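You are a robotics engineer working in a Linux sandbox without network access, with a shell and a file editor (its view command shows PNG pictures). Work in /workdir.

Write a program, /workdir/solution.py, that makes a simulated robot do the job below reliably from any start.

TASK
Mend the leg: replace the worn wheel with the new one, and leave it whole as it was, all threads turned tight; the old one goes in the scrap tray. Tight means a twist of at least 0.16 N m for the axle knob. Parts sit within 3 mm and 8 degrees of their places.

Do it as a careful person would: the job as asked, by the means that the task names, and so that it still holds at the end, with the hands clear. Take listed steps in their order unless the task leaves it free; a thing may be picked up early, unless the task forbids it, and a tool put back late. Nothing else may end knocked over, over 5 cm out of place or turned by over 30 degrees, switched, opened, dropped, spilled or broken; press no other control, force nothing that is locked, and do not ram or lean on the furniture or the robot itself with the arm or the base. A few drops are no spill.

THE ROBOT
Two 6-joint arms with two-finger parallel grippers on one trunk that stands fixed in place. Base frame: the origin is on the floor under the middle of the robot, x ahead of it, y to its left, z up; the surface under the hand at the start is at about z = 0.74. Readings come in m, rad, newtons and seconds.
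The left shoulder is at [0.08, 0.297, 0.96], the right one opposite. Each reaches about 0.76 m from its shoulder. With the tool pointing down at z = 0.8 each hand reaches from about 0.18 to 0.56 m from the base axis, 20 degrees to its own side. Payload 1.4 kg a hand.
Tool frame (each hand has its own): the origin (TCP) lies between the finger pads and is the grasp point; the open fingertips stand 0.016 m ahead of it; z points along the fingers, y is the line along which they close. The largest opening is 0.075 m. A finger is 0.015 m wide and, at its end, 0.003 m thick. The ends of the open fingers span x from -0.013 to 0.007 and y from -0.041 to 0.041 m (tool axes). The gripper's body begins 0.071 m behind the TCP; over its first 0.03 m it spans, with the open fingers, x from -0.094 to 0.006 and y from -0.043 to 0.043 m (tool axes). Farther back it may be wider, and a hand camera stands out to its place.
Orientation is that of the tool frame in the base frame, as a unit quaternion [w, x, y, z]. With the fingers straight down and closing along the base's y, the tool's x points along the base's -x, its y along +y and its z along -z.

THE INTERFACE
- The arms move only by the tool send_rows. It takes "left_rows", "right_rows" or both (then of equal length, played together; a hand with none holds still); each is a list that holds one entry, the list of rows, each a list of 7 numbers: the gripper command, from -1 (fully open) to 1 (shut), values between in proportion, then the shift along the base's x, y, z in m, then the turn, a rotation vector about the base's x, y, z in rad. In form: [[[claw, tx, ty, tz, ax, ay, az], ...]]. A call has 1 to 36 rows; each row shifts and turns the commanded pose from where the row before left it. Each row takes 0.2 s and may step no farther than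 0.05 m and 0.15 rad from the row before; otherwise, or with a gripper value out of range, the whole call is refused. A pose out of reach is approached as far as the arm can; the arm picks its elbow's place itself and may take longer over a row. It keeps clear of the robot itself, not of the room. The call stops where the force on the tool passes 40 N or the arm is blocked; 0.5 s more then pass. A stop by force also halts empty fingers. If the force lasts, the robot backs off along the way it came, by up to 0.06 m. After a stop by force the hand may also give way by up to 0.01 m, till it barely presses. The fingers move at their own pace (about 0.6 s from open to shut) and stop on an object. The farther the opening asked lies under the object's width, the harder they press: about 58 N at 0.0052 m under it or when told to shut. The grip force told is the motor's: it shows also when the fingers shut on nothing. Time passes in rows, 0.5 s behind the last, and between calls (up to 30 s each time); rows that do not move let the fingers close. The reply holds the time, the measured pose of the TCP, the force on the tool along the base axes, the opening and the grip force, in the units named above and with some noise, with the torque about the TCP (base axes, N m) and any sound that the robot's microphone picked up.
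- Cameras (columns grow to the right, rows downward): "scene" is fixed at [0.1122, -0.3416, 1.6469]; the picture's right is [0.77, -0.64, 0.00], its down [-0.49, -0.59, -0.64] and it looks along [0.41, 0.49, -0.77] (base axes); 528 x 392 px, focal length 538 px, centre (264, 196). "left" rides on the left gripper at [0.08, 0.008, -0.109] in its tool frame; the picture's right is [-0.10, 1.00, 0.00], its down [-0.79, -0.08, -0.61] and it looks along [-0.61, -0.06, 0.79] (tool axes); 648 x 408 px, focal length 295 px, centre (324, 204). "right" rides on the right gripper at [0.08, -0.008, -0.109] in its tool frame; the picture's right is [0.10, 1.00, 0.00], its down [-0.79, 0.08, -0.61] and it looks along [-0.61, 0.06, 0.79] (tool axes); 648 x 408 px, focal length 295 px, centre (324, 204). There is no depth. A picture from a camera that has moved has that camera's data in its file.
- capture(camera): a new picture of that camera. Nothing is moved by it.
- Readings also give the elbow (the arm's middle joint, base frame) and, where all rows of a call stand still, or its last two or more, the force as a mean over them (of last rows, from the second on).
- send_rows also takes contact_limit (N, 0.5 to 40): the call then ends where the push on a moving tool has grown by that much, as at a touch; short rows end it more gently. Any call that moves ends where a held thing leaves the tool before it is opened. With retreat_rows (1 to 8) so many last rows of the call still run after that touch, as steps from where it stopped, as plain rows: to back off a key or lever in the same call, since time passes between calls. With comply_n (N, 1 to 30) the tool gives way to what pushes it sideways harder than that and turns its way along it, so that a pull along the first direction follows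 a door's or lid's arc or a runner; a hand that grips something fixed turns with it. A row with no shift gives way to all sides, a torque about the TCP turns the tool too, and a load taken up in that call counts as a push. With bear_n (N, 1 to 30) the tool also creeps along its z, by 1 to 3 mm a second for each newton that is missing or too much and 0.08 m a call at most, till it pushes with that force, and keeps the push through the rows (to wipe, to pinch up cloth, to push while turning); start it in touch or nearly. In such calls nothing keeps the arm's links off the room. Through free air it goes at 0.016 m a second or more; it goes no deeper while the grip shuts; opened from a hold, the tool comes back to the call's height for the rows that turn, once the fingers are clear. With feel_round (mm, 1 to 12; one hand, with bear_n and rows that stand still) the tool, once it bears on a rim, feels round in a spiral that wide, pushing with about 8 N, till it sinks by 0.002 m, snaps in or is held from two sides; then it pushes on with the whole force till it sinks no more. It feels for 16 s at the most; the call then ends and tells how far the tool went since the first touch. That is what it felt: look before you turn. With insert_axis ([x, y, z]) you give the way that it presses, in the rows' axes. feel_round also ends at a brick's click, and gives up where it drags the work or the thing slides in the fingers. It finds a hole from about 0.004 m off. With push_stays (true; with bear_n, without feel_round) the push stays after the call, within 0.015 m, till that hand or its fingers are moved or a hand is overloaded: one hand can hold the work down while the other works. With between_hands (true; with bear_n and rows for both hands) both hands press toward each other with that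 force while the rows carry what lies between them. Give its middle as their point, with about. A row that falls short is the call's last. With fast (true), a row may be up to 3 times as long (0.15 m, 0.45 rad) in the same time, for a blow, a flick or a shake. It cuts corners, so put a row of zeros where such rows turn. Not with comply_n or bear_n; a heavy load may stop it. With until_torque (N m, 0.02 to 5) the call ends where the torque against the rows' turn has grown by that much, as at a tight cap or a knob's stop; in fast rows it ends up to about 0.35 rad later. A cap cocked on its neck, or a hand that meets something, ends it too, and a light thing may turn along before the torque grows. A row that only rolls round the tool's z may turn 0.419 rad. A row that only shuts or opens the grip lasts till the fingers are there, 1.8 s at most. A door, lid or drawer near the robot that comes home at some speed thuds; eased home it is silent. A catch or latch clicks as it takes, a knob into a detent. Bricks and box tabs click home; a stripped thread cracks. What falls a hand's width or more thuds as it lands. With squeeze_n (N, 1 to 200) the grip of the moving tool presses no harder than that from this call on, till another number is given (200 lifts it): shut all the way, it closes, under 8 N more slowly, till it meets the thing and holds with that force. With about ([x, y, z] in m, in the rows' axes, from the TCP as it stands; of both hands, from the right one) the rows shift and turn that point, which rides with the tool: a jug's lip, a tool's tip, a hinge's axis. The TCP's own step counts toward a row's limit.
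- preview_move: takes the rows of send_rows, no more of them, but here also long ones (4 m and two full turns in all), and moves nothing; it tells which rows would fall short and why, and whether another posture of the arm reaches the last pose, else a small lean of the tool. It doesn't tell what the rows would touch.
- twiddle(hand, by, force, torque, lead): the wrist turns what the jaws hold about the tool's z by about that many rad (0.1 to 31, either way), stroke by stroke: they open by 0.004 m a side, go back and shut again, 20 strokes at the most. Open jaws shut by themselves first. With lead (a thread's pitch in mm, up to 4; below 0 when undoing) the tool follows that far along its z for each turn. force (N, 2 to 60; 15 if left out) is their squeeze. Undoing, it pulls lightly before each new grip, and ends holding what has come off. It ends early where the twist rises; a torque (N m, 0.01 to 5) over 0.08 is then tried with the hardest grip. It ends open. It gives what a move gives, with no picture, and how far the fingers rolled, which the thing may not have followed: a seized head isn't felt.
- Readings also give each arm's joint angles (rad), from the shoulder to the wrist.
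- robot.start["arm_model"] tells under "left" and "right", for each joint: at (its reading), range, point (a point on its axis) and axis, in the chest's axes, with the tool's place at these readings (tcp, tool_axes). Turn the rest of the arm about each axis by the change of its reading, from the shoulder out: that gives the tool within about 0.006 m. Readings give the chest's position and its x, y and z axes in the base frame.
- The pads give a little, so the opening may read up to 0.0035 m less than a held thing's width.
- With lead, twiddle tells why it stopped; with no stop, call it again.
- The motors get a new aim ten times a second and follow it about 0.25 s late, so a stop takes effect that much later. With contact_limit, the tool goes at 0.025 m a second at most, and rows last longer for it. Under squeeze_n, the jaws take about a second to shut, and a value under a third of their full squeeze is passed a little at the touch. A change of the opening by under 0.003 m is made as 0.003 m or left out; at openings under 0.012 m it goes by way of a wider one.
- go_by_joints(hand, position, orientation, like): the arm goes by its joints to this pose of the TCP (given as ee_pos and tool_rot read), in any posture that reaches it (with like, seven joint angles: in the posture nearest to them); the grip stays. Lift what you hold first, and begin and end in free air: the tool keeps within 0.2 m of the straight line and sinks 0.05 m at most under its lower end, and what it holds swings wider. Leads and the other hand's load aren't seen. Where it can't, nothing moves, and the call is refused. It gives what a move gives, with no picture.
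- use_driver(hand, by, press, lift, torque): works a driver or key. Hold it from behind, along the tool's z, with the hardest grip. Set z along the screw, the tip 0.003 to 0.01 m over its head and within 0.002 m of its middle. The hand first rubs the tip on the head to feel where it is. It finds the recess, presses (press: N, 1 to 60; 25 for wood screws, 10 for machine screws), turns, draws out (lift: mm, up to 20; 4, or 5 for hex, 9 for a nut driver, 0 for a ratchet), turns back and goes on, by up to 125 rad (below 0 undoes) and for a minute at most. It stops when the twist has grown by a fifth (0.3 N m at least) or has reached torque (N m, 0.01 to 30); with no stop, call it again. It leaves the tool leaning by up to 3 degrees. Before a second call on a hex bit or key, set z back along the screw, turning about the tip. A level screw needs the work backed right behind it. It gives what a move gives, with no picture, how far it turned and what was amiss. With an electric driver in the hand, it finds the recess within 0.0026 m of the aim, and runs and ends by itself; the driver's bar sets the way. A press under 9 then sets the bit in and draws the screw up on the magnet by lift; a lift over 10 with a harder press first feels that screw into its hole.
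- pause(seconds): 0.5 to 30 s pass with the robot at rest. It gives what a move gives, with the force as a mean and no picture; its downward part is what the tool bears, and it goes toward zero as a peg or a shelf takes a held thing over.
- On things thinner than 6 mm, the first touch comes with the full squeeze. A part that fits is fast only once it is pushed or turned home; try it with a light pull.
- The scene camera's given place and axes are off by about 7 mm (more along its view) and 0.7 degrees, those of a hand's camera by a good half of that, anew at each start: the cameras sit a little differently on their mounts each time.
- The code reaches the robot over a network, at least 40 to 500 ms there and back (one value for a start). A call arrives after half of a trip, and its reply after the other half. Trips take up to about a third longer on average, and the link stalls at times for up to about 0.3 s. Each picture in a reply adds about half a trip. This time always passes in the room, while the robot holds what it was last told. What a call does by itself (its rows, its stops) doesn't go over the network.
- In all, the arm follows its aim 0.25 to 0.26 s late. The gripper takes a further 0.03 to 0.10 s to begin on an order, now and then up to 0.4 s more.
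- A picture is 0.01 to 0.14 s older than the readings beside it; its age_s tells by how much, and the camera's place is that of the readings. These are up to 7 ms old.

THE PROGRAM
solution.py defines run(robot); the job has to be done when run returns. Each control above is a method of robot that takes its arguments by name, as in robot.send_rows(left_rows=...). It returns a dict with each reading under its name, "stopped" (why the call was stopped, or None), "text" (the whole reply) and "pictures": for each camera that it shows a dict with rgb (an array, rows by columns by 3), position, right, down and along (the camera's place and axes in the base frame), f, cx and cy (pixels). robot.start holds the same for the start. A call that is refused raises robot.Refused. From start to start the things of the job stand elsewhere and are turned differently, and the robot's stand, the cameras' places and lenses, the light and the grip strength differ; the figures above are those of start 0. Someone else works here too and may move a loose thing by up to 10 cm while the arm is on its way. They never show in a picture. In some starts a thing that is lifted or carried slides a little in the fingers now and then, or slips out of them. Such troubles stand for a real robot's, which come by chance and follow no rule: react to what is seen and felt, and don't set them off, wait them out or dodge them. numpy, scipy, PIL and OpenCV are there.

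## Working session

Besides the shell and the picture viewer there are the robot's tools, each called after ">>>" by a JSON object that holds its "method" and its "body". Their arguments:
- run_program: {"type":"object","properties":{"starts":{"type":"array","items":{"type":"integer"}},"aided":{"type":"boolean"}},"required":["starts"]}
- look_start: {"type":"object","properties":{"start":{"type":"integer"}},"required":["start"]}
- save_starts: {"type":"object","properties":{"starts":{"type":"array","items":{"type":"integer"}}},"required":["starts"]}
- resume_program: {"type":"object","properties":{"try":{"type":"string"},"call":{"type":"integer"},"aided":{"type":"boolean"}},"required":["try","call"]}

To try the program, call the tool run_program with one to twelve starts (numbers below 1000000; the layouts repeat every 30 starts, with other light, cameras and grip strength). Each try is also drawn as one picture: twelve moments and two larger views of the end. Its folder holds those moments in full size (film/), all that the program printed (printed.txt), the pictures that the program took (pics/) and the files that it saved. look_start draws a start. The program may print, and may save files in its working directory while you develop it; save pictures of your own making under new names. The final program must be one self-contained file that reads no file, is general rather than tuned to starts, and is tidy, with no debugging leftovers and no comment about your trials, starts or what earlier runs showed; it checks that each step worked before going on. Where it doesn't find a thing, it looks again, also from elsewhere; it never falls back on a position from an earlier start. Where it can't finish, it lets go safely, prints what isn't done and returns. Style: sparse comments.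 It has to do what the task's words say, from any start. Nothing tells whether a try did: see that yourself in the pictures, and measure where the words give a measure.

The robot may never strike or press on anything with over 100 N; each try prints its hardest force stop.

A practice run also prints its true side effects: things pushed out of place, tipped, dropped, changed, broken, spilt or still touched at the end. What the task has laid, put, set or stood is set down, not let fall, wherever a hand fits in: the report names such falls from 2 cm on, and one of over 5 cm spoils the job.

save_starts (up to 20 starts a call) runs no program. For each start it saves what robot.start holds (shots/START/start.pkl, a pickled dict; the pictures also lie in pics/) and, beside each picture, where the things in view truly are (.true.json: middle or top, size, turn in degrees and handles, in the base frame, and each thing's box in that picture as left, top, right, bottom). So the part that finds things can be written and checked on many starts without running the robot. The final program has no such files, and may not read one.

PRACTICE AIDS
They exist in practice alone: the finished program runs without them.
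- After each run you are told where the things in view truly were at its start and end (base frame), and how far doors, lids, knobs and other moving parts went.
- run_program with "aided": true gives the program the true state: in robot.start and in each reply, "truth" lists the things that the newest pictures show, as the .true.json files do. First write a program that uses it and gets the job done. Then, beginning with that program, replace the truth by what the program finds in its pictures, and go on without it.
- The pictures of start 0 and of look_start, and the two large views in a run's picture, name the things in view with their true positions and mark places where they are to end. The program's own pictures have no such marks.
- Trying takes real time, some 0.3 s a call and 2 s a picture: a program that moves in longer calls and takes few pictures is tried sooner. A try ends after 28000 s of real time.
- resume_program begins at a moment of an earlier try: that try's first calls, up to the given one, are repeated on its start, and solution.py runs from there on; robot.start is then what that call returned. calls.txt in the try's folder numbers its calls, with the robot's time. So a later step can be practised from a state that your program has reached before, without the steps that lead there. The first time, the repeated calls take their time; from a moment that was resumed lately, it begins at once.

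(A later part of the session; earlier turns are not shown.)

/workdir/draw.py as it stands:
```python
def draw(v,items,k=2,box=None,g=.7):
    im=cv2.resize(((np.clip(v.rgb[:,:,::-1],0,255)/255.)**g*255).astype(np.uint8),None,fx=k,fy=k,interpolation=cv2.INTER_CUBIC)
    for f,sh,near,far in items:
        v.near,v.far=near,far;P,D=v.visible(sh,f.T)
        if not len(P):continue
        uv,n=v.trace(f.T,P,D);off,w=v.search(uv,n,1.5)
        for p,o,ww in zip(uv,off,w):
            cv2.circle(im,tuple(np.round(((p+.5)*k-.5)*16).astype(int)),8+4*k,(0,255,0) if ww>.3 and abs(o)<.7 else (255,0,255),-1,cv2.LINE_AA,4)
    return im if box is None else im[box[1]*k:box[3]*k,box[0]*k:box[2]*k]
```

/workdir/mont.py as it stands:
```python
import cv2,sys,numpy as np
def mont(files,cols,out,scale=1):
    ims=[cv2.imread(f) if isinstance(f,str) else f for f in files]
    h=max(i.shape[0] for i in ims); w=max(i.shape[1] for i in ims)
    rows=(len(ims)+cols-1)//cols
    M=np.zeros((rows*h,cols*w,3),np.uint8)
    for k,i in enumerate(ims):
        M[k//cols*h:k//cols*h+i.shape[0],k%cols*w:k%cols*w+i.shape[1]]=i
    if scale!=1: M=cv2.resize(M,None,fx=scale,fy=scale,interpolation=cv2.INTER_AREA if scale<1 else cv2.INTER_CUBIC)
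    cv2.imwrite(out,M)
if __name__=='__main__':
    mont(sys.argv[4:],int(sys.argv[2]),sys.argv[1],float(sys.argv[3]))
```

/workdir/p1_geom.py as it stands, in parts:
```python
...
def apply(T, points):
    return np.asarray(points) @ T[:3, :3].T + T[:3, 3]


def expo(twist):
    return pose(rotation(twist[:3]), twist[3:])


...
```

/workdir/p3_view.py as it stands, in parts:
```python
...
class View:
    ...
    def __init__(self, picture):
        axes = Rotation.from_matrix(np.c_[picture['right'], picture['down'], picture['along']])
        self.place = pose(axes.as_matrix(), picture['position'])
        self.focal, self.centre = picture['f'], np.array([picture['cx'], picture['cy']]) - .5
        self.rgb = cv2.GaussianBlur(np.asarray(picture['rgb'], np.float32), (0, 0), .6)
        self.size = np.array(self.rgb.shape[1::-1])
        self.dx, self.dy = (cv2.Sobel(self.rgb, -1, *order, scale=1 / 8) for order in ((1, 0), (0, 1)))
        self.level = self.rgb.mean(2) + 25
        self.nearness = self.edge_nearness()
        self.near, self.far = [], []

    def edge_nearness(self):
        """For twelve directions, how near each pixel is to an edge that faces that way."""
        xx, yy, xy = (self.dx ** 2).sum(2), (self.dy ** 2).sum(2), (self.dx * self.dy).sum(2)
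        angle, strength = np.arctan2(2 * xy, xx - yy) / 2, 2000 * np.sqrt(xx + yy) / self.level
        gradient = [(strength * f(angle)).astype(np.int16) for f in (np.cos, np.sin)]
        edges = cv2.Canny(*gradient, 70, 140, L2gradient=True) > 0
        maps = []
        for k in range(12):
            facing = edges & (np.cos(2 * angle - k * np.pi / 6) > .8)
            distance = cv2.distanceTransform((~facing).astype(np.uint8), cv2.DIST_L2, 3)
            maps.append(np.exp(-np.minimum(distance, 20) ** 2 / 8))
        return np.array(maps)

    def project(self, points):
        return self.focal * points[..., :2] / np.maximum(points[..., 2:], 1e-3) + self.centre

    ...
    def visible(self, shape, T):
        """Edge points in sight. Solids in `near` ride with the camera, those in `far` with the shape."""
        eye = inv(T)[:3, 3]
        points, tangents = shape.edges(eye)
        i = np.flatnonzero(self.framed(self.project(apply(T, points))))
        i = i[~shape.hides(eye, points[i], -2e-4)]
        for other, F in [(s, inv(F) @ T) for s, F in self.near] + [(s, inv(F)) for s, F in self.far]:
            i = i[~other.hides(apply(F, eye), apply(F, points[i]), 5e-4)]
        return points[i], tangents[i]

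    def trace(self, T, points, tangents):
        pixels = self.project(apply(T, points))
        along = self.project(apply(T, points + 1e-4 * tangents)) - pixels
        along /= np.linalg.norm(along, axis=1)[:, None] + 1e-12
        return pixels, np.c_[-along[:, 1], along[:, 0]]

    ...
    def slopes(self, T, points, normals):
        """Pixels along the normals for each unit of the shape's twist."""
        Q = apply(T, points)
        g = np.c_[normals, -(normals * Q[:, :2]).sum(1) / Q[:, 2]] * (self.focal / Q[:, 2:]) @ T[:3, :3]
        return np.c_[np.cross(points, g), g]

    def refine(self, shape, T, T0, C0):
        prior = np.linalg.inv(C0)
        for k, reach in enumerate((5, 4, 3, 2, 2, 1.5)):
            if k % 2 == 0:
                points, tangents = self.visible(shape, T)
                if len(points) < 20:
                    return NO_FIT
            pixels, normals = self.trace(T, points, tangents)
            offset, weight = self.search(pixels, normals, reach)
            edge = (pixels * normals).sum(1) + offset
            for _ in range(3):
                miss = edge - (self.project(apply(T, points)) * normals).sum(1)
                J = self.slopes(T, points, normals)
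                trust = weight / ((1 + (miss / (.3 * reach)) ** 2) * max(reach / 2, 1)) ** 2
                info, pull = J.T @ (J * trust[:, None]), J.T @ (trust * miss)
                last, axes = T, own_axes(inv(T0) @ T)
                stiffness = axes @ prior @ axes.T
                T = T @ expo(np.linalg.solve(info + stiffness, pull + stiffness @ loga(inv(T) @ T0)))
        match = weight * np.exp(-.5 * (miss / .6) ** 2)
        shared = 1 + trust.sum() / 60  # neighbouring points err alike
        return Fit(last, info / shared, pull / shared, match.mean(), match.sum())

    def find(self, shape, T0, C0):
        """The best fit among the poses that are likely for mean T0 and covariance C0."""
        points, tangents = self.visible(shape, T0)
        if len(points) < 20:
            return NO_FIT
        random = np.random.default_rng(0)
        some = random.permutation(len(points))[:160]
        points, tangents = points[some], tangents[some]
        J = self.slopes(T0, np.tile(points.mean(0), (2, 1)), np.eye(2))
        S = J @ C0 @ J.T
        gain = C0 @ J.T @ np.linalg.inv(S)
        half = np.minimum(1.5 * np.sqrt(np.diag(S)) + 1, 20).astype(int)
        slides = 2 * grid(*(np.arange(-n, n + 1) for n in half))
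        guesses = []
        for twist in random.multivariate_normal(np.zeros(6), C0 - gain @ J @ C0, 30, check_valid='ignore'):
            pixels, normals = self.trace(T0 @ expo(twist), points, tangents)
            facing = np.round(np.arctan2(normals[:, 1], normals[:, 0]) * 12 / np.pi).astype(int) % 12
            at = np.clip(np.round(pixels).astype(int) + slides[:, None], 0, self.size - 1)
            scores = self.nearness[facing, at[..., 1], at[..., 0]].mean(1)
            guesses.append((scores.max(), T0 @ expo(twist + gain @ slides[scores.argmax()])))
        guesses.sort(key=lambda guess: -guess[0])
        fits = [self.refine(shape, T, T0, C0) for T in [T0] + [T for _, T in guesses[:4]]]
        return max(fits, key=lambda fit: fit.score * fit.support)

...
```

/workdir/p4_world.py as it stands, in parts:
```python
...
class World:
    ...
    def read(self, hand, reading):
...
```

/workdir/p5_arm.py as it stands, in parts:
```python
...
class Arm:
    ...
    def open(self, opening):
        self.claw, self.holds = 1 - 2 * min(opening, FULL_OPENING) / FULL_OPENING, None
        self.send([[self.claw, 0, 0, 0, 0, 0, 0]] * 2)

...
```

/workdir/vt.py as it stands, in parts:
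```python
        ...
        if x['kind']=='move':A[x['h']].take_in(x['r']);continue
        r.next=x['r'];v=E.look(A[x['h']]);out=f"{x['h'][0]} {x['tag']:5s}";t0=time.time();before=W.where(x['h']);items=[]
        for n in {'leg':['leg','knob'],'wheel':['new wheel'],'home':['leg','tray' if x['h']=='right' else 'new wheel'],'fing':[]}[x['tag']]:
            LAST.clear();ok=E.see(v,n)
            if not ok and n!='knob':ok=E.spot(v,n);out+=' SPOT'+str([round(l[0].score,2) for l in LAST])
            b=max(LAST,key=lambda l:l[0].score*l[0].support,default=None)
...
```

```bash
cd /workdir; sed -i "s/        r.next=x\['r'\];v=E.look/        if x['kind']!='pic':continue\n        r.next=x['r'];v=E.look/" vt.py; time python vt.py 9
```

```text
left True 0.8435693485171329
right True 0.8809043037274895
r leg   SPOT[np.float64(0.12), np.float64(0.18), np.float64(0.12), np.float64(0.43), np.float64(0.33)] | leg True 0.43 250 [ 0.5 -2.8] z 740.4 -11.1 | knob True 0.69 77 [ 0.1 -3. ] z 852.2 -4.7 corr [-0.2  1.1 -1. ] [-2.1 -0.2 -2.3] 2.4s
r leg   | leg True 0.62 374 [-2.7  0.9] z 740.4 -1.1 | knob True 0.69 78 [-2.9  0.8] z 852.3 2.0 corr [-0.8  0.2  2.7] [-1.  -1.9 -0.5] 0.2s
r leg   | leg True 0.63 387 [-6.3  2. ] z 740.3 0.6 | knob True 0.62 70 [-6.3  1.8] z 852.3 1.7 corr [0.1 0.2 1.2] [-1.7 -1.2  1.1] 0.3s
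r leg   | leg True 0.65 389 [-6.6  1.7] z 740.3 0.4 | knob True 0.64 72 [-6.6  1.7] z 852.3 1.2 corr [-0.   0.  -0.1] [-0.3 -0.1  0.2] 0.3s
r leg   | leg True 0.65 354 [-6.8  1.2] z 740.1 -0.0 | knob True 0.65 74 [-6.8  1.2] z 852.2 0.6 corr [ 0.   0.3 -0.3] [-1.4  0.4 -0.5] 0.3s
r leg   | leg True 0.68 278 [-7.1  0.8] z 740.0 -0.1 | knob True 0.70 79 [-7.1  0.8] z 852.1 0.3 corr [-0.1  0.2 -0.1] [-0.8  0.2  0.1] 0.2s
r leg   | leg True 0.64 350 [-7.1  1. ] z 740.0 -0.1 | knob True 0.64 73 [-7.2  0.9] z 852.1 0.3 corr [0.1 0.  0.1] [-0.  -0.3  0. ] 0.3s
r leg   | leg True 0.67 349 [-7.2  1. ] z 740.1 -0.2 | knob True 0.70 79 [-7.2  0.9] z 852.1 0.2 corr [-0. -0. -0.] [0.3 0.3 0.3] 0.3s
r leg   | leg True 0.65 288 [-7.4  0.8] z 740.1 -0.2 | knob True 0.77 87 [-7.4  0.7] z 852.2 0.1 corr [-0.1  0.   0.1] [-0.2  0.3 -0.1] 0.3s
r leg   | leg True 0.71 216 [-7.5  0.9] z 740.0 -0.1 | knob True 0.77 87 [-7.5  0.8] z 852.1 0.2 corr [-0.1  0.1  0.1] [-0.2 -0.7 -0.1] 0.3s
r leg   | leg True 0.64 280 [-7.5  0.8] z 740.0 -0.1 | knob True 0.78 89 [-7.6  0.7] z 852.1 0.2 corr [ 0. -0. -0.] [0.2 0.1 0.3] 0.3s
r leg   | leg True 0.68 358 [-7.5  0.9] z 740.0 -0.1 | knob True 0.71 81 [-7.5  0.8] z 852.2 0.2 corr [ 0. -0. -0.] [ 0.  -0.3 -0.2] 0.3s
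r leg   | leg True 0.67 288 [-7.2  1. ] z 740.3 -0.1 | knob True 0.70 79 [-7.2  0.9] z 852.4 0.2 corr [-0.  0.  0.] [0.4 0.8 0.1] 0.3s
r leg   | leg True 0.67 348 [-7.2  1. ] z 740.3 -0.1 | knob True 0.70 79 [-7.2  0.9] z 852.4 0.1 corr [ 0. -0.  0.] [-0.1  0.2  0.2] 0.3s
r leg   | leg True 0.59 386 [-8.1  0.6] z 740.5 -0.1 | knob True 0.68 77 [-8.1  0.4] z 852.6 0.2 corr [ 0.  -0.1  0.1] [-0.9 -0.1 -0.3] 0.2s
r leg   | leg True 0.60 345 [-8.7  0.2] z 741.0 -0.0 | knob True 0.57 65 [-8.8  0.1] z 853.2 0.2 corr [ 0.  -0.1 -0. ] [-0.   0.   0.2] 0.2s
r home  | leg True 0.65 327 [-9.9  0.1] z 740.5 -0.1 SPOT[np.float64(0.56), np.float64(0.56), np.float64(0.55), np.float64(0.09), np.float64(0.48)] | tray True 0.56 107 [-12.9  -0.6] z 740.4 0.6 corr [ 0.4 -0.2 -0.2] [-0.2  0.6 -0.4] 1.4s
l leg   | leg True 0.53 247 [-8.5 -3.4] z 740.7 -0.7 | knob True 0.67 76 [-8.5 -3.4] z 852.8 -0.4 corr [4.2 1.  0.2] [ -1.2  10.3 -12.1] 0.3s
l leg   | leg True 0.58 241 [-8.9 -2.3] z 740.7 -0.5 | knob True 0.72 83 [-8.8 -2.5] z 852.7 -0.2 corr [0.3 0.5 0.6] [-0.7 -1.2  0.4] 0.2s
l leg   | leg True 0.59 217 [-9.9 -0.2] z 740.6 -0.2 | knob True 0.69 79 [-9.8 -0.3] z 852.7 0.1 corr [-0.1 -0.   0.2] [-0.1  1.3  2.2] 0.3s
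l leg   | leg True 0.64 198 [-10.2   0.3] z 740.5 -0.1 | knob True 0.63 72 [-10.1   0.3] z 852.6 0.1 corr [ 0.1  0.1 -0.1] [0.2 0.7 0.7] 0.3s
l leg   | leg True 0.65 186 [-10.4   0.9] z 740.6 -0.1 | knob True 0.64 73 [-10.3   0.8] z 852.7 0.2 corr [0.  0.1 0.1] [ 0.6 -0.2 -0.5] 0.3s
l leg   | leg True 0.64 155 [-9.3 -1.6] z 741.1 -0.4 | knob True 0.70 80 [-9.1 -1.8] z 853.1 -0.2 corr [ 0.1  0.1 -0.1] [ 0.   1.1 -1.2] 0.3s
l leg   | leg True 0.61 189 [-9.5 -1.2] z 741.2 -0.3 | knob True 0.63 72 [-9.3 -1.4] z 853.3 -0.1 corr [ 0.   0.2 -0.2] [-0.6 -1.2  0.1] 0.3s
l leg   | leg True 0.60 191 [-9.5 -1.3] z 741.1 -0.3 | knob True 0.72 83 [-9.3 -1.5] z 853.2 -0.1 corr [0.1 0.  0. ] [-0.5 -0.   0.4] 0.3s
l leg   | leg True 0.58 180 [-9.7 -1.1] z 741.0 -0.2 | knob True 0.77 88 [-9.4 -1.2] z 853.2 -0.0 corr [0.2 0.1 0.1] [-0.4 -0.1  0.7] 0.3s
l leg   SPOT[np.float64(0.1), np.float64(0.15), np.float64(0.16), np.float64(0.15), np.float64(0.16), np.float64(0.11)] | leg False 0.15 93 [-17. -97.] z 741.0 129.0 | knob False 0.24 26 [-16.9 -97. ] z 853.1 9.2 corr [0. 0. 0.] [0. 0. 0.] 1.9s
l leg   SPOT[np.float64(0.22), np.float64(0.27), np.float64(0.19), np.float64(0.22), np.float64(0.16)] | leg False 0.27 147 [ -94. -426.] z 741.0 -123.0 | knob False 0.25 7 [ -94. -426.] z 853.1 -2.8 corr [0. 0. 0.] [0. 0. 0.] 1.3s
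l leg   SPOT[np.float64(0.09), np.float64(0.13), np.float64(0.11), np.float64(0.1), np.float64(0.11)] | leg False 0.13 87 [ 186. -307.] z 740.9 9.0 | knob True 0.54 50 [ 130.8 -314.6] z 853.1 9.4 corr [-0.1 -0.   0.1] [0.3 0.1 0.3] 1.5s
l leg   SPOT[np.float64(0.2), np.float64(0.2), np.float64(0.18), np.float64(0.24), np.float64(0.19)] | leg False 0.24 159 [ 298. -405.] z 741.0 33.0 | knob True 0.80 92 [ 266.1 -448.7] z 858.1 -26.7 corr [0.5 0.4 0.1] [ 0.2  0.5 -0.9] 1.2s
l leg   SPOT[np.float64(0.13), np.float64(0.11), np.float64(0.11), np.float64(0.18), np.float64(0.13)] | leg False 0.18 117 [ 144. -279.] z 741.0 -15.0 | knob True 0.47 53 [ 164.3 -246.9] z 857.4 -14.1 corr [-0.  -0.  -0.1] [-0.1 -0.2  0.1] 1.5s
l leg   SPOT[np.float64(0.52), np.float64(0.14), np.float64(0.18), np.float64(0.33), np.float64(0.12)] | leg True 0.52 294 [-6.1 -1.5] z 741.1 -0.1 | knob True 0.56 64 [-5.8 -1.5] z 853.3 -10.3 corr [-0.2 -0.3 -0. ] [ 0.1 -0.   0.9] 2.0s
l leg   | leg True 0.46 277 [-6.7 -2. ] z 741.4 0.3 | knob True 0.66 60 [-6.4 -2.1] z 853.7 -6.5 corr [-0.3 -0.1  0.4] [0.7 0.5 0.6] 0.2s
l home  | leg True 0.57 163 [-13.5   6.5] z 741.7 -0.1 SPOT[np.float64(0.19), np.float64(0.72), np.float64(0.24), np.float64(0.15), np.float64(0.14)] | new wheel True 0.72 114 [-13.4   6.7] z 741.6 -0.0 corr [-0.  -0.2  0.1] [-0.1 -0.1 -0. ] 1.3s
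l wheel | new wheel True 0.71 237 [-12.5   5.7] z 741.5 -0.0 corr [-0.  0.  0.] [-0.6  0.6  1.4] 0.2s
l wheel | new wheel True 0.72 241 [-12.    5.4] z 741.0 -0.0 corr [-0.1 -0.1 -0. ] [-0.3  0.1  0.4] 0.2s
l wheel | new wheel True 0.69 222 [-11.6   4.9] z 740.8 -0.0 corr [-0.1 -0.1 -0. ] [0.1 0.5 0.4] 0.3s
l wheel | new wheel True 0.63 203 [-11.2   4.7] z 740.4 -0.0 corr [-0.2 -0.2 -0. ] [-0.9 -0.   0.4] 0.2s
l wheel | new wheel True 0.65 204 [-11.4   4.5] z 740.4 -0.0 corr [ 0.  -0.   0.1] [-0.8  0.5 -0.1] 0.2s
left [-0.   1.6 -2.   4.6  1.8 -0.   0.   0.   0.4  0.1 -0.1]
right [ 0.  -0.8  0.2  1.6 -0.5 -2.5  0.1  0.1  0.1  0.  -0.1]
real	0m25.632s
user	0m25.681s
sys	0m0.180s
```

```bash
cd /workdir; sed -i "s/mont(ims\[0:1\].*/mont([ims[i] for i in eval(__import__('os').environ.get('IM','0,4,16,17'))],2,'v\/a.png',1.3)/" vt.py; IM=0,25,26,27,29,31 python vt.py 9 >/dev/null
```

```text
(no output)
```

View /workdir/v/a.png

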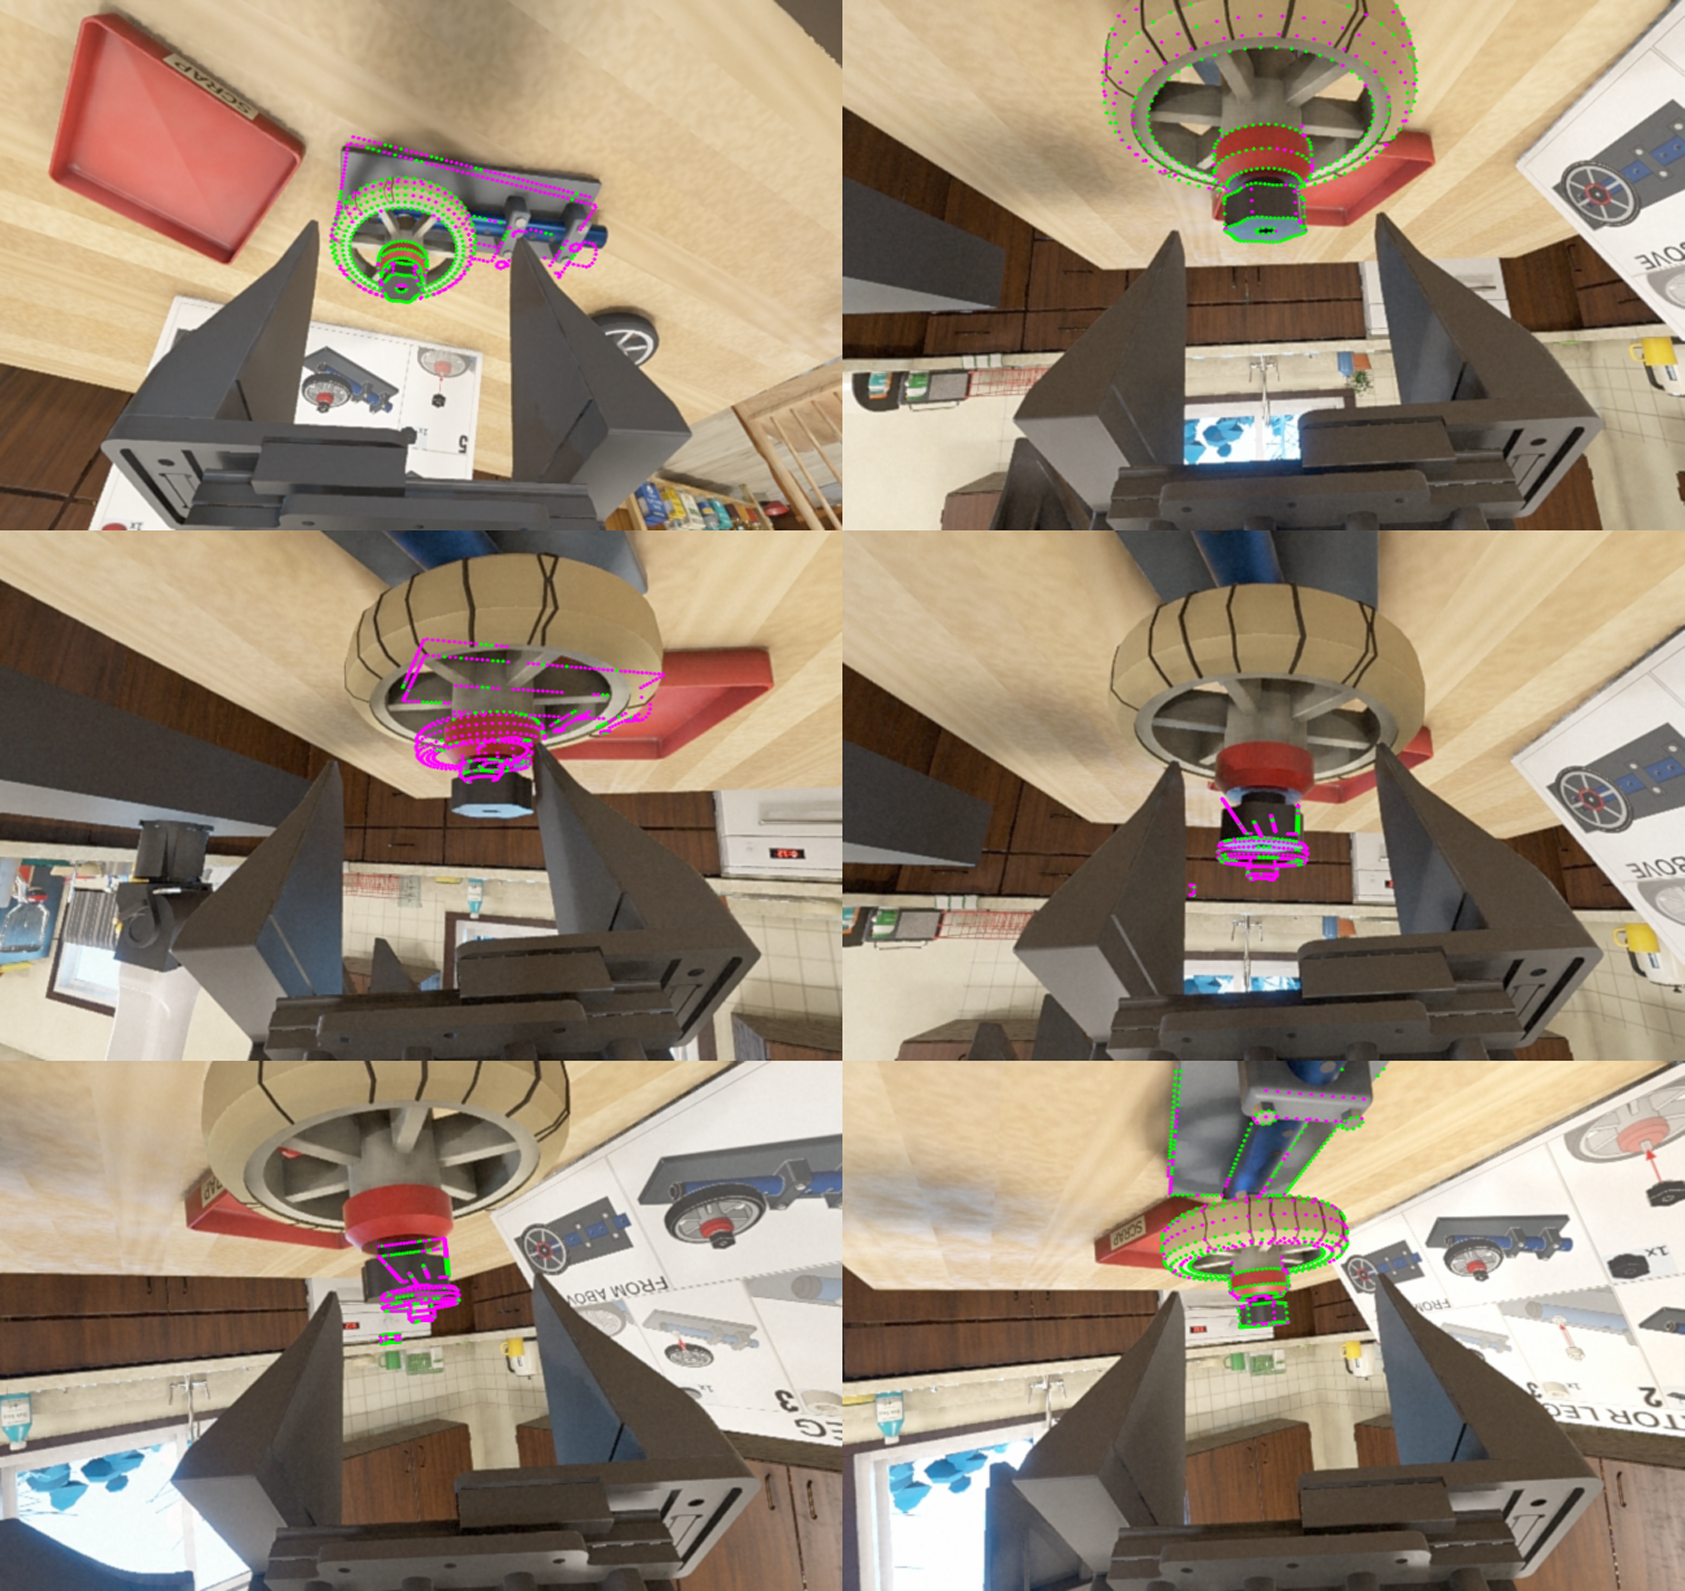

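```bash
cd /workdir; python - <<'EOF'
s=open('p3_view.py').read()
s=s.replace("self.nearness = self.edge_nearness()","self.distance = self.edge_distances()")
s=s.replace('''    def edge_nearness(self):
        """For twelve directions, how near each pixel is to an edge that faces that way."""''','''    def edge_distances(self):
        """For twelve directions, how far each pixel is from an edge that faces that way."""''')
s=s.replace('''        maps = []
        for k in range(12):
            facing = edges & (np.cos(2 * angle - k * np.pi / 6) > .8)
            distance = cv2.distanceTransform((~facing).astype(np.uint8), cv2.DIST_L2, 3)
            maps.append(np.exp(-np.minimum(distance, 20) ** 2 / 8))
        return np.array(maps)
''','''        facing = (edges & (np.cos(2 * angle - k * np.pi / 6) > .8) for k in range(12))
        return np.array([cv2.distanceTransform((~f).astype(np.uint8), cv2.DIST_L2, 3) for f in facing]).clip(0, 99)
''')
s=s.replace('''        return points[i], tangents[i]
''','''        i = i[np.unique(self.project(apply(T, points[i])) // 2.5, axis=0, return_index=True)[1]]
        return points[i], tangents[i]
''')
a=s.index('        some = random.permutation');b=s.index('        return max(fits')
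s=s[:a]+'''        some = random.permutation(len(points))[:130]
        points, (_, normals) = points[some], self.trace(T0, points[some], tangents[some])
        facing = np.round(np.arctan2(normals[:, 1], normals[:, 0]) * 12 / np.pi).astype(int) % 12
        J, prior = self.slopes(T0, points, normals), np.linalg.inv(C0)

        def draw(C, *count):
            return random.multivariate_normal(np.zeros(6), C, count, check_valid='ignore')

        def rate(twists, blur):
            x = twists.reshape(-1, 6)
            moved = points @ Rotation.from_rotvec(-x[:, :3]).as_matrix() + x[:, None, 3:]
            u, v = np.clip(np.round(self.project(apply(T0, moved))), 0, self.size - 1).astype(int).transpose(2, 0, 1)
            match = np.mean(1 / (1 + (self.distance[facing, v, u] / blur) ** 2), 1)
            return (match - .002 * ((x @ prior) * x).sum(1)).reshape(twists.shape[:-1])

        twists = draw(1.5 * C0, 4000)
        scores = rate(twists, 4)
        for keep, blur in ((50, 4), (30, 3), (20, 2), (12, 1.5), (8, 1)):
            twists = twists[np.argsort(-scores)[:keep], None]
            steps = draw(np.linalg.inv(2 * prior + 6 * J.T @ J / (len(J) * blur ** 2)), keep, 1800 // keep)
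            twists = np.concatenate([twists, twists + steps], 1)
            scores = rate(twists, blur)
            twists, scores = twists[np.arange(keep), scores.argmax(1)], scores.max(1)
        fits = [self.refine(shape, T0 @ expo(x), T0, C0) for x in [np.zeros(6), *twists[np.argsort(-scores)[:3]]]]
'''+s[b:]
s=s.replace("for k, reach in enumerate((5, 4, 3, 2, 2, 1.5))","for k, reach in enumerate((4, 3, 2.5, 2, 1.5))")
open('p3_view.py','w').write(s)
EOF
sed -i 's/round(l\[0\].score,2)/round(float(l[0].score),2)/' vt.py; IM=0,25,26,27,29,31 python vt.py 9 12
```

```text
left True 0.8467604213545621
right True 0.8796890056654885
r leg   SPOT[0.21, 0.22, 0.14, 0.61, 0.36] | leg True 0.61 329 [ 0. -6.] z 740.3 -5.2 | knob True 0.71 50 [-0.1 -6.3] z 852.2 -5.8 corr [-0.3  1.3 -2.5] [-2.6 -0.1 -1.9] 2.0s
r leg   | leg True 0.62 353 [-3.   1.2] z 740.3 -0.3 | knob True 0.73 57 [-3.2  1.1] z 852.3 -1.0 corr [-1.   0.1  4.7] [-0.7 -2.6 -0.6] 0.3s
r leg   | leg True 0.63 372 [-5.9  1.4] z 740.3 0.4 | knob True 0.62 61 [-6.   1.2] z 852.4 -0.1 corr [-0.   0.1  0.6] [-1.6 -1.1  1.2] 0.3s
r leg   | leg True 0.65 368 [-6.3  1.1] z 740.3 0.3 | knob True 0.65 70 [-6.3  1.1] z 852.4 0.2 corr [-0.  0. -0.] [-0.4 -0.1  0.1] 0.3s
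r leg   | leg True 0.65 338 [-6.6  0.7] z 740.1 -0.1 | knob True 0.65 67 [-6.6  0.6] z 852.1 -0.1 corr [ 0.1  0.3 -0.3] [-1.4  0.4 -0.6] 0.3s
r leg   | leg True 0.68 271 [-6.9  0.3] z 739.9 -0.2 | knob True 0.70 74 [-6.9  0.2] z 852.0 -0.1 corr [-0.   0.2 -0.1] [-0.9  0.2  0. ] 0.3s
r leg   | leg True 0.64 332 [-7.   0.5] z 739.8 -0.1 | knob True 0.64 66 [-7.   0.4] z 851.9 -0.1 corr [0.1 0.  0.1] [-0.  -0.3  0. ] 0.3s
r leg   | leg True 0.67 341 [-7.   0.5] z 739.9 -0.2 | knob True 0.70 77 [-7.1  0.4] z 852.0 -0.1 corr [-0. -0.  0.] [0.3 0.3 0.3] 0.3s
r leg   | leg True 0.65 284 [-7.2  0.3] z 739.9 -0.2 | knob True 0.77 79 [-7.2  0.2] z 852.0 -0.2 corr [-0.1  0.   0.1] [-0.1  0.3 -0. ] 0.3s
r leg   | leg True 0.71 211 [-7.3  0.4] z 739.9 -0.1 | knob True 0.77 82 [-7.3  0.3] z 852.0 -0.0 corr [-0.1  0.   0.1] [-0.1 -0.7 -0.1] 0.3s
r leg   | leg True 0.64 270 [-7.4  0.3] z 739.9 -0.1 | knob True 0.80 83 [-7.4  0.2] z 852.0 -0.0 corr [ 0. -0. -0.] [0.2 0.1 0.3] 0.3s
r leg   | leg True 0.68 350 [-7.3  0.4] z 739.9 -0.1 | knob True 0.71 76 [-7.3  0.3] z 852.0 0.0 corr [ 0. -0. -0.] [ 0.1 -0.3 -0.2] 0.3s
r leg   | leg True 0.67 279 [-7.1  0.5] z 740.1 -0.1 | knob True 0.71 75 [-7.1  0.4] z 852.2 -0.0 corr [-0.  0.  0.] [0.4 0.8 0. ] 0.3s
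r leg   | leg True 0.67 341 [-7.1  0.5] z 740.1 -0.1 | knob True 0.70 77 [-7.1  0.4] z 852.2 -0.1 corr [ 0. -0.  0.] [-0.1  0.2  0.2] 0.3s
r leg   | leg True 0.60 355 [-7.9  0.1] z 740.3 -0.1 | knob True 0.72 51 [-8. -0.] z 852.5 -0.0 corr [ 0.1 -0.1  0.1] [-0.9 -0.2 -0.3] 0.3s
r leg   | leg True 0.63 303 [-8.7 -0.2] z 740.8 -0.1 | knob True 0.56 27 [-8.7 -0.3] z 852.9 -0.0 corr [ 0.  -0.1  0. ] [-0.1  0.   0.2] 0.2s
r home  | leg True 0.64 283 [-9.6 -0.4] z 740.5 -0.2 SPOT[0.57, 0.57, 0.57, 0.09, 0.57] | tray True 0.57 102 [-12.8  -1.2] z 740.3 0.7 corr [ 0.4 -0.2 -0.2] [-0.2  0.5 -0.2] 1.0s
l leg   | leg True 0.58 238 [-8.5 -3.3] z 740.5 -0.6 | knob True 0.71 50 [-8.4 -3.4] z 852.5 -0.5 corr [4.3 1.3 0.8] [ -1.6   9.5 -11.8] 0.3s
l leg   | leg True 0.59 220 [-8.6 -3. ] z 740.5 -0.6 | knob True 0.76 51 [-8.5 -3.2] z 852.6 -0.5 corr [0.2 0.1 0.2] [-0.1 -0.9  0.3] 0.3s
l leg   | leg True 0.60 211 [-9.6 -0.8] z 740.5 -0.3 | knob True 0.72 67 [-9.5 -0.8] z 852.5 -0.2 corr [-0.1 -0.1  0.2] [0.  1.4 2.5] 0.3s
l leg   | leg True 0.64 189 [-9.9 -0.1] z 740.4 -0.2 | knob True 0.64 67 [-9.8 -0.1] z 852.5 -0.1 corr [ 0.1  0.1 -0.1] [0.3 0.7 0.7] 0.3s
l leg   | leg True 0.65 181 [-10.2   0.6] z 740.5 -0.1 | knob True 0.63 62 [-10.    0.5] z 852.6 0.0 corr [0.1 0.1 0.1] [ 0.5 -0.  -0.6] 0.3s
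l leg   | leg True 0.65 149 [-9.2 -1.7] z 740.8 -0.4 | knob True 0.72 68 [-9.  -1.9] z 852.9 -0.3 corr [ 0.2  0.1 -0.2] [-0.   1.1 -1.2] 0.3s
l leg   | leg True 0.62 179 [-9.4 -1.3] z 741.0 -0.3 | knob True 0.62 61 [-9.2 -1.4] z 853.1 -0.1 corr [ 0.1  0.2 -0.2] [-0.6 -1.1  0.1] 0.3s
l leg   | leg True 0.61 184 [-9.4 -1.3] z 740.9 -0.3 | knob True 0.76 71 [-9.2 -1.5] z 853.0 -0.2 corr [ 0.1 -0.   0. ] [-0.4 -0.   0.4] 0.3s
l leg   | leg True 0.58 169 [-9.6 -1.2] z 740.9 -0.3 | knob True 0.79 79 [-9.3 -1.3] z 853.0 -0.1 corr [0.2 0.1 0.1] [-0.3 -0.1  0.7] 0.3s
l leg   SPOT[0.11, 0.16, 0.15, 0.16, 0.16, 0.16] | leg False 0.16 70 [  18. -300.] z 740.8 33.0 | knob False 0.00 0 [  18.1 -300.1] z 852.9 -26.9 corr [0. 0. 0.] [0. 0. 0.] 1.5s
l leg   SPOT[0.26, 0.28, 0.26, 0.2, 0.28] | leg False 0.28 75 [  11. -293.] z 740.8 165.0 | knob True 0.37 13 [  -3.3 -186.5] z 846.8 -13.5 corr [-0.4 -0.  -0.2] [ 0.1 -0.5  1. ] 1.5s
l leg   SPOT[0.14, 0.12, 0.14, 0.13, 0.11] | leg False 0.14 49 [  60. -174.] z 740.7 -147.0 | knob True 0.44 20 [ 111.  -243.7] z 849.0 -26.8 corr [ 0.2  0.1 -0. ] [-0.2  0.3 -0.6] 1.4s
l leg   SPOT[0.24, 0.21, 0.21, 0.25, 0.19] | leg False 0.25 63 [ 256. -433.] z 740.6 -3.0 | knob False 0.00 0 [ 256.  -433.1] z 848.9 -3.1 corr [0. 0. 0.] [0. 0. 0.] 1.3s
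l leg   SPOT[0.11, 0.16, 0.14, 0.13, 0.12] | leg False 0.16 60 [ 144. -223.] z 740.6 -171.0 | knob True 0.50 17 [ 142.3 -231.4] z 849.0 9.0 corr [-0.  0.  0.] [0. 0. 0.] 1.3s
l leg   SPOT[0.55, 0.5, 0.49, 0.55, 0.27] | leg True 0.55 265 [-6.5 -2.6] z 740.8 -0.2 | knob True 0.53 25 [-6.6 -2.8] z 852.8 9.9 corr [-0.1 -0.1 -0. ] [ 0.1 -0.1  0.2] 1.5s
l leg   | leg True 0.47 214 [-7.4 -3.3] z 741.0 0.2 | knob True 0.64 27 [-7.3 -3.4] z 853.1 6.9 corr [-0.2 -0.1  0.3] [0.6 0.3 0.5] 0.2s
l home  | leg True 0.56 142 [-9.2 -1.5] z 740.4 0.1 SPOT[0.18, 0.69, 0.25, 0.14, 0.2] | new wheel True 0.69 96 [-11.8   2.9] z 740.3 -0.0 corr [-0.4 -0.1  0.3] [-0.5 -0.9 -0.6] 0.8s
l wheel | new wheel True 0.72 230 [-12.3   3.5] z 740.2 -0.0 corr [-0.   0.   0.1] [-0.2 -0.   1.2] 0.1s
l wheel | new wheel True 0.73 234 [-12.2   3.7] z 740.1 -0.0 corr [ 0. -0.  0.] [-0.3 -0.1  0.7] 0.1s
l wheel | new wheel True 0.69 220 [-12.    3.6] z 740.0 -0.0 corr [-0.  -0.1 -0. ] [0.1 0.1 0.6] 0.2s
l wheel | new wheel True 0.63 199 [-11.7   3.6] z 739.6 -0.0 corr [-0.1 -0.2 -0. ] [-0.7 -0.3  0.6] 0.1s
l wheel | new wheel True 0.65 198 [-11.7   3.5] z 739.6 -0.0 corr [ 0.1 -0.1  0. ] [-0.4  0.3 -0. ] 0.1s
left [-0.   2.  -2.1  4.6  1.5 -0.  -0.   0.1  0.2  0.1 -0.1]
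right [-0.  -0.9  0.4  1.4 -0.4 -2.5  0.1  0.1  0.1  0.  -0.1]
left True 0.8221845677393408
right True 0.9442301020515814
r leg   SPOT[0.17, 0.18, 0.27, 0.14, 0.26] | leg False 0.27 148 [-42. 274.] z 740.0 -163.0 | knob True 0.38 21 [-46.2 230.4] z 851.3 29.8 corr [ 4.4 -1.1 -2. ] [ 1.5  6.3 12.3] 1.5s
r leg   SPOT[0.27, 0.27, 0.14, 0.16, 0.15] | leg False 0.27 97 [ 14. 183.] z 739.3 -43.0 | knob True 0.44 37 [-73.7 186.8] z 851.6 -20.5 corr [-0.2  0.5 -1.7] [ 4.4 -2.  -3.2] 1.3s
r leg   SPOT[0.33, 0.12, 0.12, 0.13, 0.15] | leg False 0.33 120 [ 42. 190.] z 739.6 173.0 | knob False 0.30 29 [ 42. 190.] z 851.5 12.6 corr [0. 0. 0.] [0. 0. 0.] 1.3s
r leg   SPOT[0.14, 0.21, 0.29, 0.17, 0.22] | leg False 0.29 126 [49. 22.] z 739.6 -43.0 | knob False 0.26 21 [49. 22.] z 851.6 -23.4 corr [0. 0. 0.] [0. 0. 0.] 1.3s
r leg   SPOT[0.22, 0.16, 0.24, 0.22, 0.23] | leg False 0.22 82 [ 56. 477.] z 739.6 137.0 | knob False 0.00 0 [ 56. 477.] z 851.5 -23.4 corr [0. 0. 0.] [0. 0. 0.] 1.3s
r leg   SPOT[0.16, 0.23, 0.17, 0.2, 0.41] | leg True 0.41 92 [6.1 6.8] z 740.1 6.2 | knob False 0.28 30 [6.1 6.8] z 852.0 26.1 corr [-0.4  0.1 -0.2] [ 0.9  4.6 -9. ] 1.5s
r leg   SPOT[0.32, 0.18, 0.17, 0.14, 0.12, 0.17] | leg False 0.32 103 [-49. 435.] z 740.1 -163.0 | knob False 0.00 0 [-49. 435.] z 852.0 -23.0 corr [0. 0. 0.] [0. 0. 0.] 1.4s
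r leg   SPOT[0.1, 0.25, 0.16, 0.14, 0.19] | leg False 0.25 99 [-14. 365.] z 740.1 29.0 | knob True 0.37 20 [ -6.4 384.8] z 851.8 -9.2 corr [-0.5  0.1  0.5] [ 0.1 -0.8 -0.4] 1.3s
r leg   SPOT[0.15, 0.18, 0.29, 0.15, 0.14] | leg False 0.29 75 [70. 99.] z 739.8 -115.0 | knob True 0.38 31 [92.4 21. ] z 851.7 15.1 corr [-0.1  0.1  0.7] [-2.3  4.  -0.4] 1.2s
r leg   SPOT[0.14, 0.12, 0.15, 0.15, 0.17] | leg False 0.17 62 [ 217. -104.] z 739.7 -103.0 | knob True 0.34 16 [196.7 -97.9] z 851.7 -25.4 corr [-0.  -0.1 -0.2] [ 0.5 -0.5  0.3] 1.3s
r leg   SPOT[0.15, 0.15, 0.15, 0.16, 0.31] | leg False 0.31 80 [84.  1.] z 739.7 -79.0 | knob True 0.38 33 [89.2 18.2] z 851.7 6.2 corr [-0.  -0.1 -0.1] [ 0.2 -0.5  0.4] 1.2s
r leg   SPOT[0.13, 0.09, 0.13, 0.16, 0.14] | leg False 0.14 69 [98. 99.] z 739.7 -67.0 | knob False 0.24 16 [98. 99.] z 851.7 12.0 corr [0. 0. 0.] [0. 0. 0.] 1.3s
r leg   SPOT[0.2, 0.19, 0.14, 0.15, 0.19] | leg False 0.20 78 [ 42. 330.] z 739.7 41.0 | knob True 0.46 27 [-23.7 347.9] z 851.7 -3.8 corr [-0.1  0.  -0.4] [ 3.1 -2.5 -0.1] 1.1s
r leg   SPOT[0.16, 0.1, 0.13, 0.16, 0.1] | leg False 0.16 65 [112.  57.] z 739.7 -43.0 | knob False 0.31 20 [112.  57.] z 851.7 -25.1 corr [0. 0. 0.] [0. 0. 0.] 1.2s
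r leg   SPOT[0.2, 0.24, 0.25, 0.21, 0.19] | leg False 0.25 87 [63. 22.] z 739.7 5.0 | knob True 0.36 22 [ 64.3 -22.8] z 851.6 23.0 corr [-0.1 -0.1  0.3] [0.5 1.8 0.9] 1.3s
r leg   SPOT[0.32, 0.31, 0.34, 0.21, 0.2] | leg False 0.32 80 [56. 43.] z 739.6 -43.0 | knob True 0.73 27 [-1.5 83.4] z 852.0 -23.5 corr [-0.3  0.3 -0.2] [ 3.6 -0.2 -1. ] 1.4s
r home  SPOT[0.44, 0.28, 0.27, 0.21, 0.22] | leg True 0.44 211 [ 59.1 -13.5] z 740.2 -5.5 SPOT[0.42, 0.42, 0.37, 0.34, 0.08] | tray True 0.42 66 [ 38.7 -26.3] z 740.1 -5.2 corr [-1.2  0.1 -0.7] [-4.4 -0.1 -7. ] 2.3s
l leg   SPOT[0.32, 0.19, 0.2, 0.21, 0.2, 0.43] | leg True 0.43 182 [ 5.2 23.7] z 739.7 -131.2 | knob True 0.76 51 [ 5.1 23.1] z 851.7 5.2 corr [-3.  -2.7  2.2] [ 2.3 -1.  10.5] 1.7s
l leg   | leg True 0.59 211 [4.2 9.8] z 739.2 -136.3 | knob True 0.74 59 [4.2 9.7] z 851.3 -0.2 corr [-0.8 -1.6 -4.3] [ 0.5 -1.   0.5] 0.2s
l leg   | leg True 0.53 168 [13.2  3.2] z 739.4 -139.2 | knob True 0.72 70 [13.9  2.7] z 851.4 -1.7 corr [-0.2  0.   0.3] [ 6.3 -4.1 -7.2] 0.3s
l leg   | leg True 0.53 155 [16.8  1.5] z 739.4 -135.8 | knob True 0.68 72 [17.   1.3] z 851.5 0.5 corr [-0.2 -0.1  0.1] [ 0.9 -0.6 -0.3] 0.3s
l leg   | leg True 0.48 164 [15.8  0.7] z 739.5 -140.9 | knob True 0.69 75 [15.8  0.7] z 851.6 -3.3 corr [-0.2 -0.1  0.3] [ 0.6 -0.4 -0.1] 0.3s
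l leg   | leg True 0.52 174 [18.8 -2.3] z 739.7 -142.2 | knob True 0.67 71 [19.  -2.4] z 851.8 -3.7 corr [-0.2  0.1 -0.2] [ 0.9 -1.9 -1.2] 0.3s
l leg   | leg True 0.49 170 [19.1 -2.4] z 739.8 -141.9 | knob True 0.71 74 [19.2 -2.4] z 851.9 -3.2 corr [-0.   0.  -0.1] [ 0.5 -0.8  0.4] 0.3s
l leg   | leg True 0.58 150 [19.1 -2.1] z 739.8 -135.7 | knob True 0.69 71 [19.2 -2. ] z 851.9 2.2 corr [ 0.  -0.1 -0.1] [ 0.1 -0.   0.3] 0.3s
l leg   | leg True 0.55 136 [19.3 -2.2] z 739.8 -136.3 | knob True 0.71 77 [19.4 -2.2] z 851.9 1.3 corr [-0.  -0.1 -0.1] [ 0.1 -0.1  0.3] 0.3s
l leg   | leg True 0.50 122 [20.1 -2.7] z 739.8 -135.7 | knob True 0.81 87 [20.4 -2.9] z 851.9 1.3 corr [-0.3 -0.2 -0.4] [ 0.  -0.7  0.5] 0.3s
l leg   | leg True 0.58 151 [19.5 -3.3] z 739.9 -141.6 | knob True 0.77 81 [19.6 -3.4] z 851.9 -3.8 corr [ 0. -0. -0.] [ 0.  -0.   0.1] 0.3s
l leg   | leg True 0.57 149 [19.5 -3.3] z 739.9 -141.4 | knob True 0.70 73 [19.6 -3.3] z 851.9 -3.4 corr [-0.  0.  0.] [ 0.  -0.2 -0.1] 0.2s
l leg   | leg True 0.61 109 [19.6 -3.3] z 739.8 -139.9 | knob True 0.73 76 [19.6 -3.3] z 851.8 -2.2 corr [-0.1  0.  -0.1] [-0.3  0.2  0.1] 0.3s
l leg   | leg True 0.57 145 [19.9 -2.5] z 739.8 -136.2 | knob True 0.67 68 [20.  -2.4] z 851.8 1.1 corr [ 0. -0. -0.] [ 0.  -0.  -0.1] 0.3s
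l leg   | leg True 0.55 194 [19.8 -2.3] z 739.7 -136.4 | knob True 0.70 44 [19.8 -2.3] z 851.8 1.0 corr [-0.1 -0.1  0.1] [-0.6  0.5  0.3] 0.2s
l leg   | leg True 0.39 169 [19.6 -2.3] z 739.7 -136.1 | knob True 0.68 24 [19.7 -2.3] z 851.8 1.3 corr [-0.1 -0.1 -0. ] [ 0.4 -0.1  0.6] 0.2s
l home  | leg True 0.46 150 [19.2 -2.6] z 739.4 -136.1 SPOT[0.76, 0.18, 0.16, 0.0, 0.21] | new wheel True 0.76 248 [21.6 -1.7] z 739.3 0.0 corr [-0.4 -0.2  0.3] [ 0.9 -0.3  0.5] 0.8s
l wheel | new wheel True 0.77 183 [22.3 -1.5] z 739.3 0.0 corr [-0.  0. -0.] [-0.3 -0.1 -0.3] 0.2s
l wheel SPOT[0.07, 0.68, 0.13, 0.68, 0.15, 0.15] | new wheel True 0.68 217 [21.7 -2. ] z 739.2 0.0 corr [-0.  -0.2 -0. ] [ 0.1 -0.1  0.5] 0.9s
l wheel | new wheel True 0.69 199 [22.2 -2.3] z 739.2 -0.0 corr [-0.  -0.1  0. ] [-0.1  0.1  0.3] 0.2s
l wheel | new wheel True 0.70 232 [22.5 -2.1] z 739.1 -0.0 corr [-0.1 -0.1 -0. ] [-0.3 -0.1  0.4] 0.2s
l wheel | new wheel True 0.69 210 [22.4 -2.1] z 739.0 -0.0 corr [-0.  -0.1 -0. ] [ 0.1 -0.   0.2] 0.2s
left [-0.9 -0.9 -0.4 -5.1 -3.5 -1.6  0.1  0.1  0.2  0.1 -0.1]
right [-0.1 -0.8 -0.3 -2.6  0.3  4.5  0.1  0.  -0.2  0.  -0.1]
```

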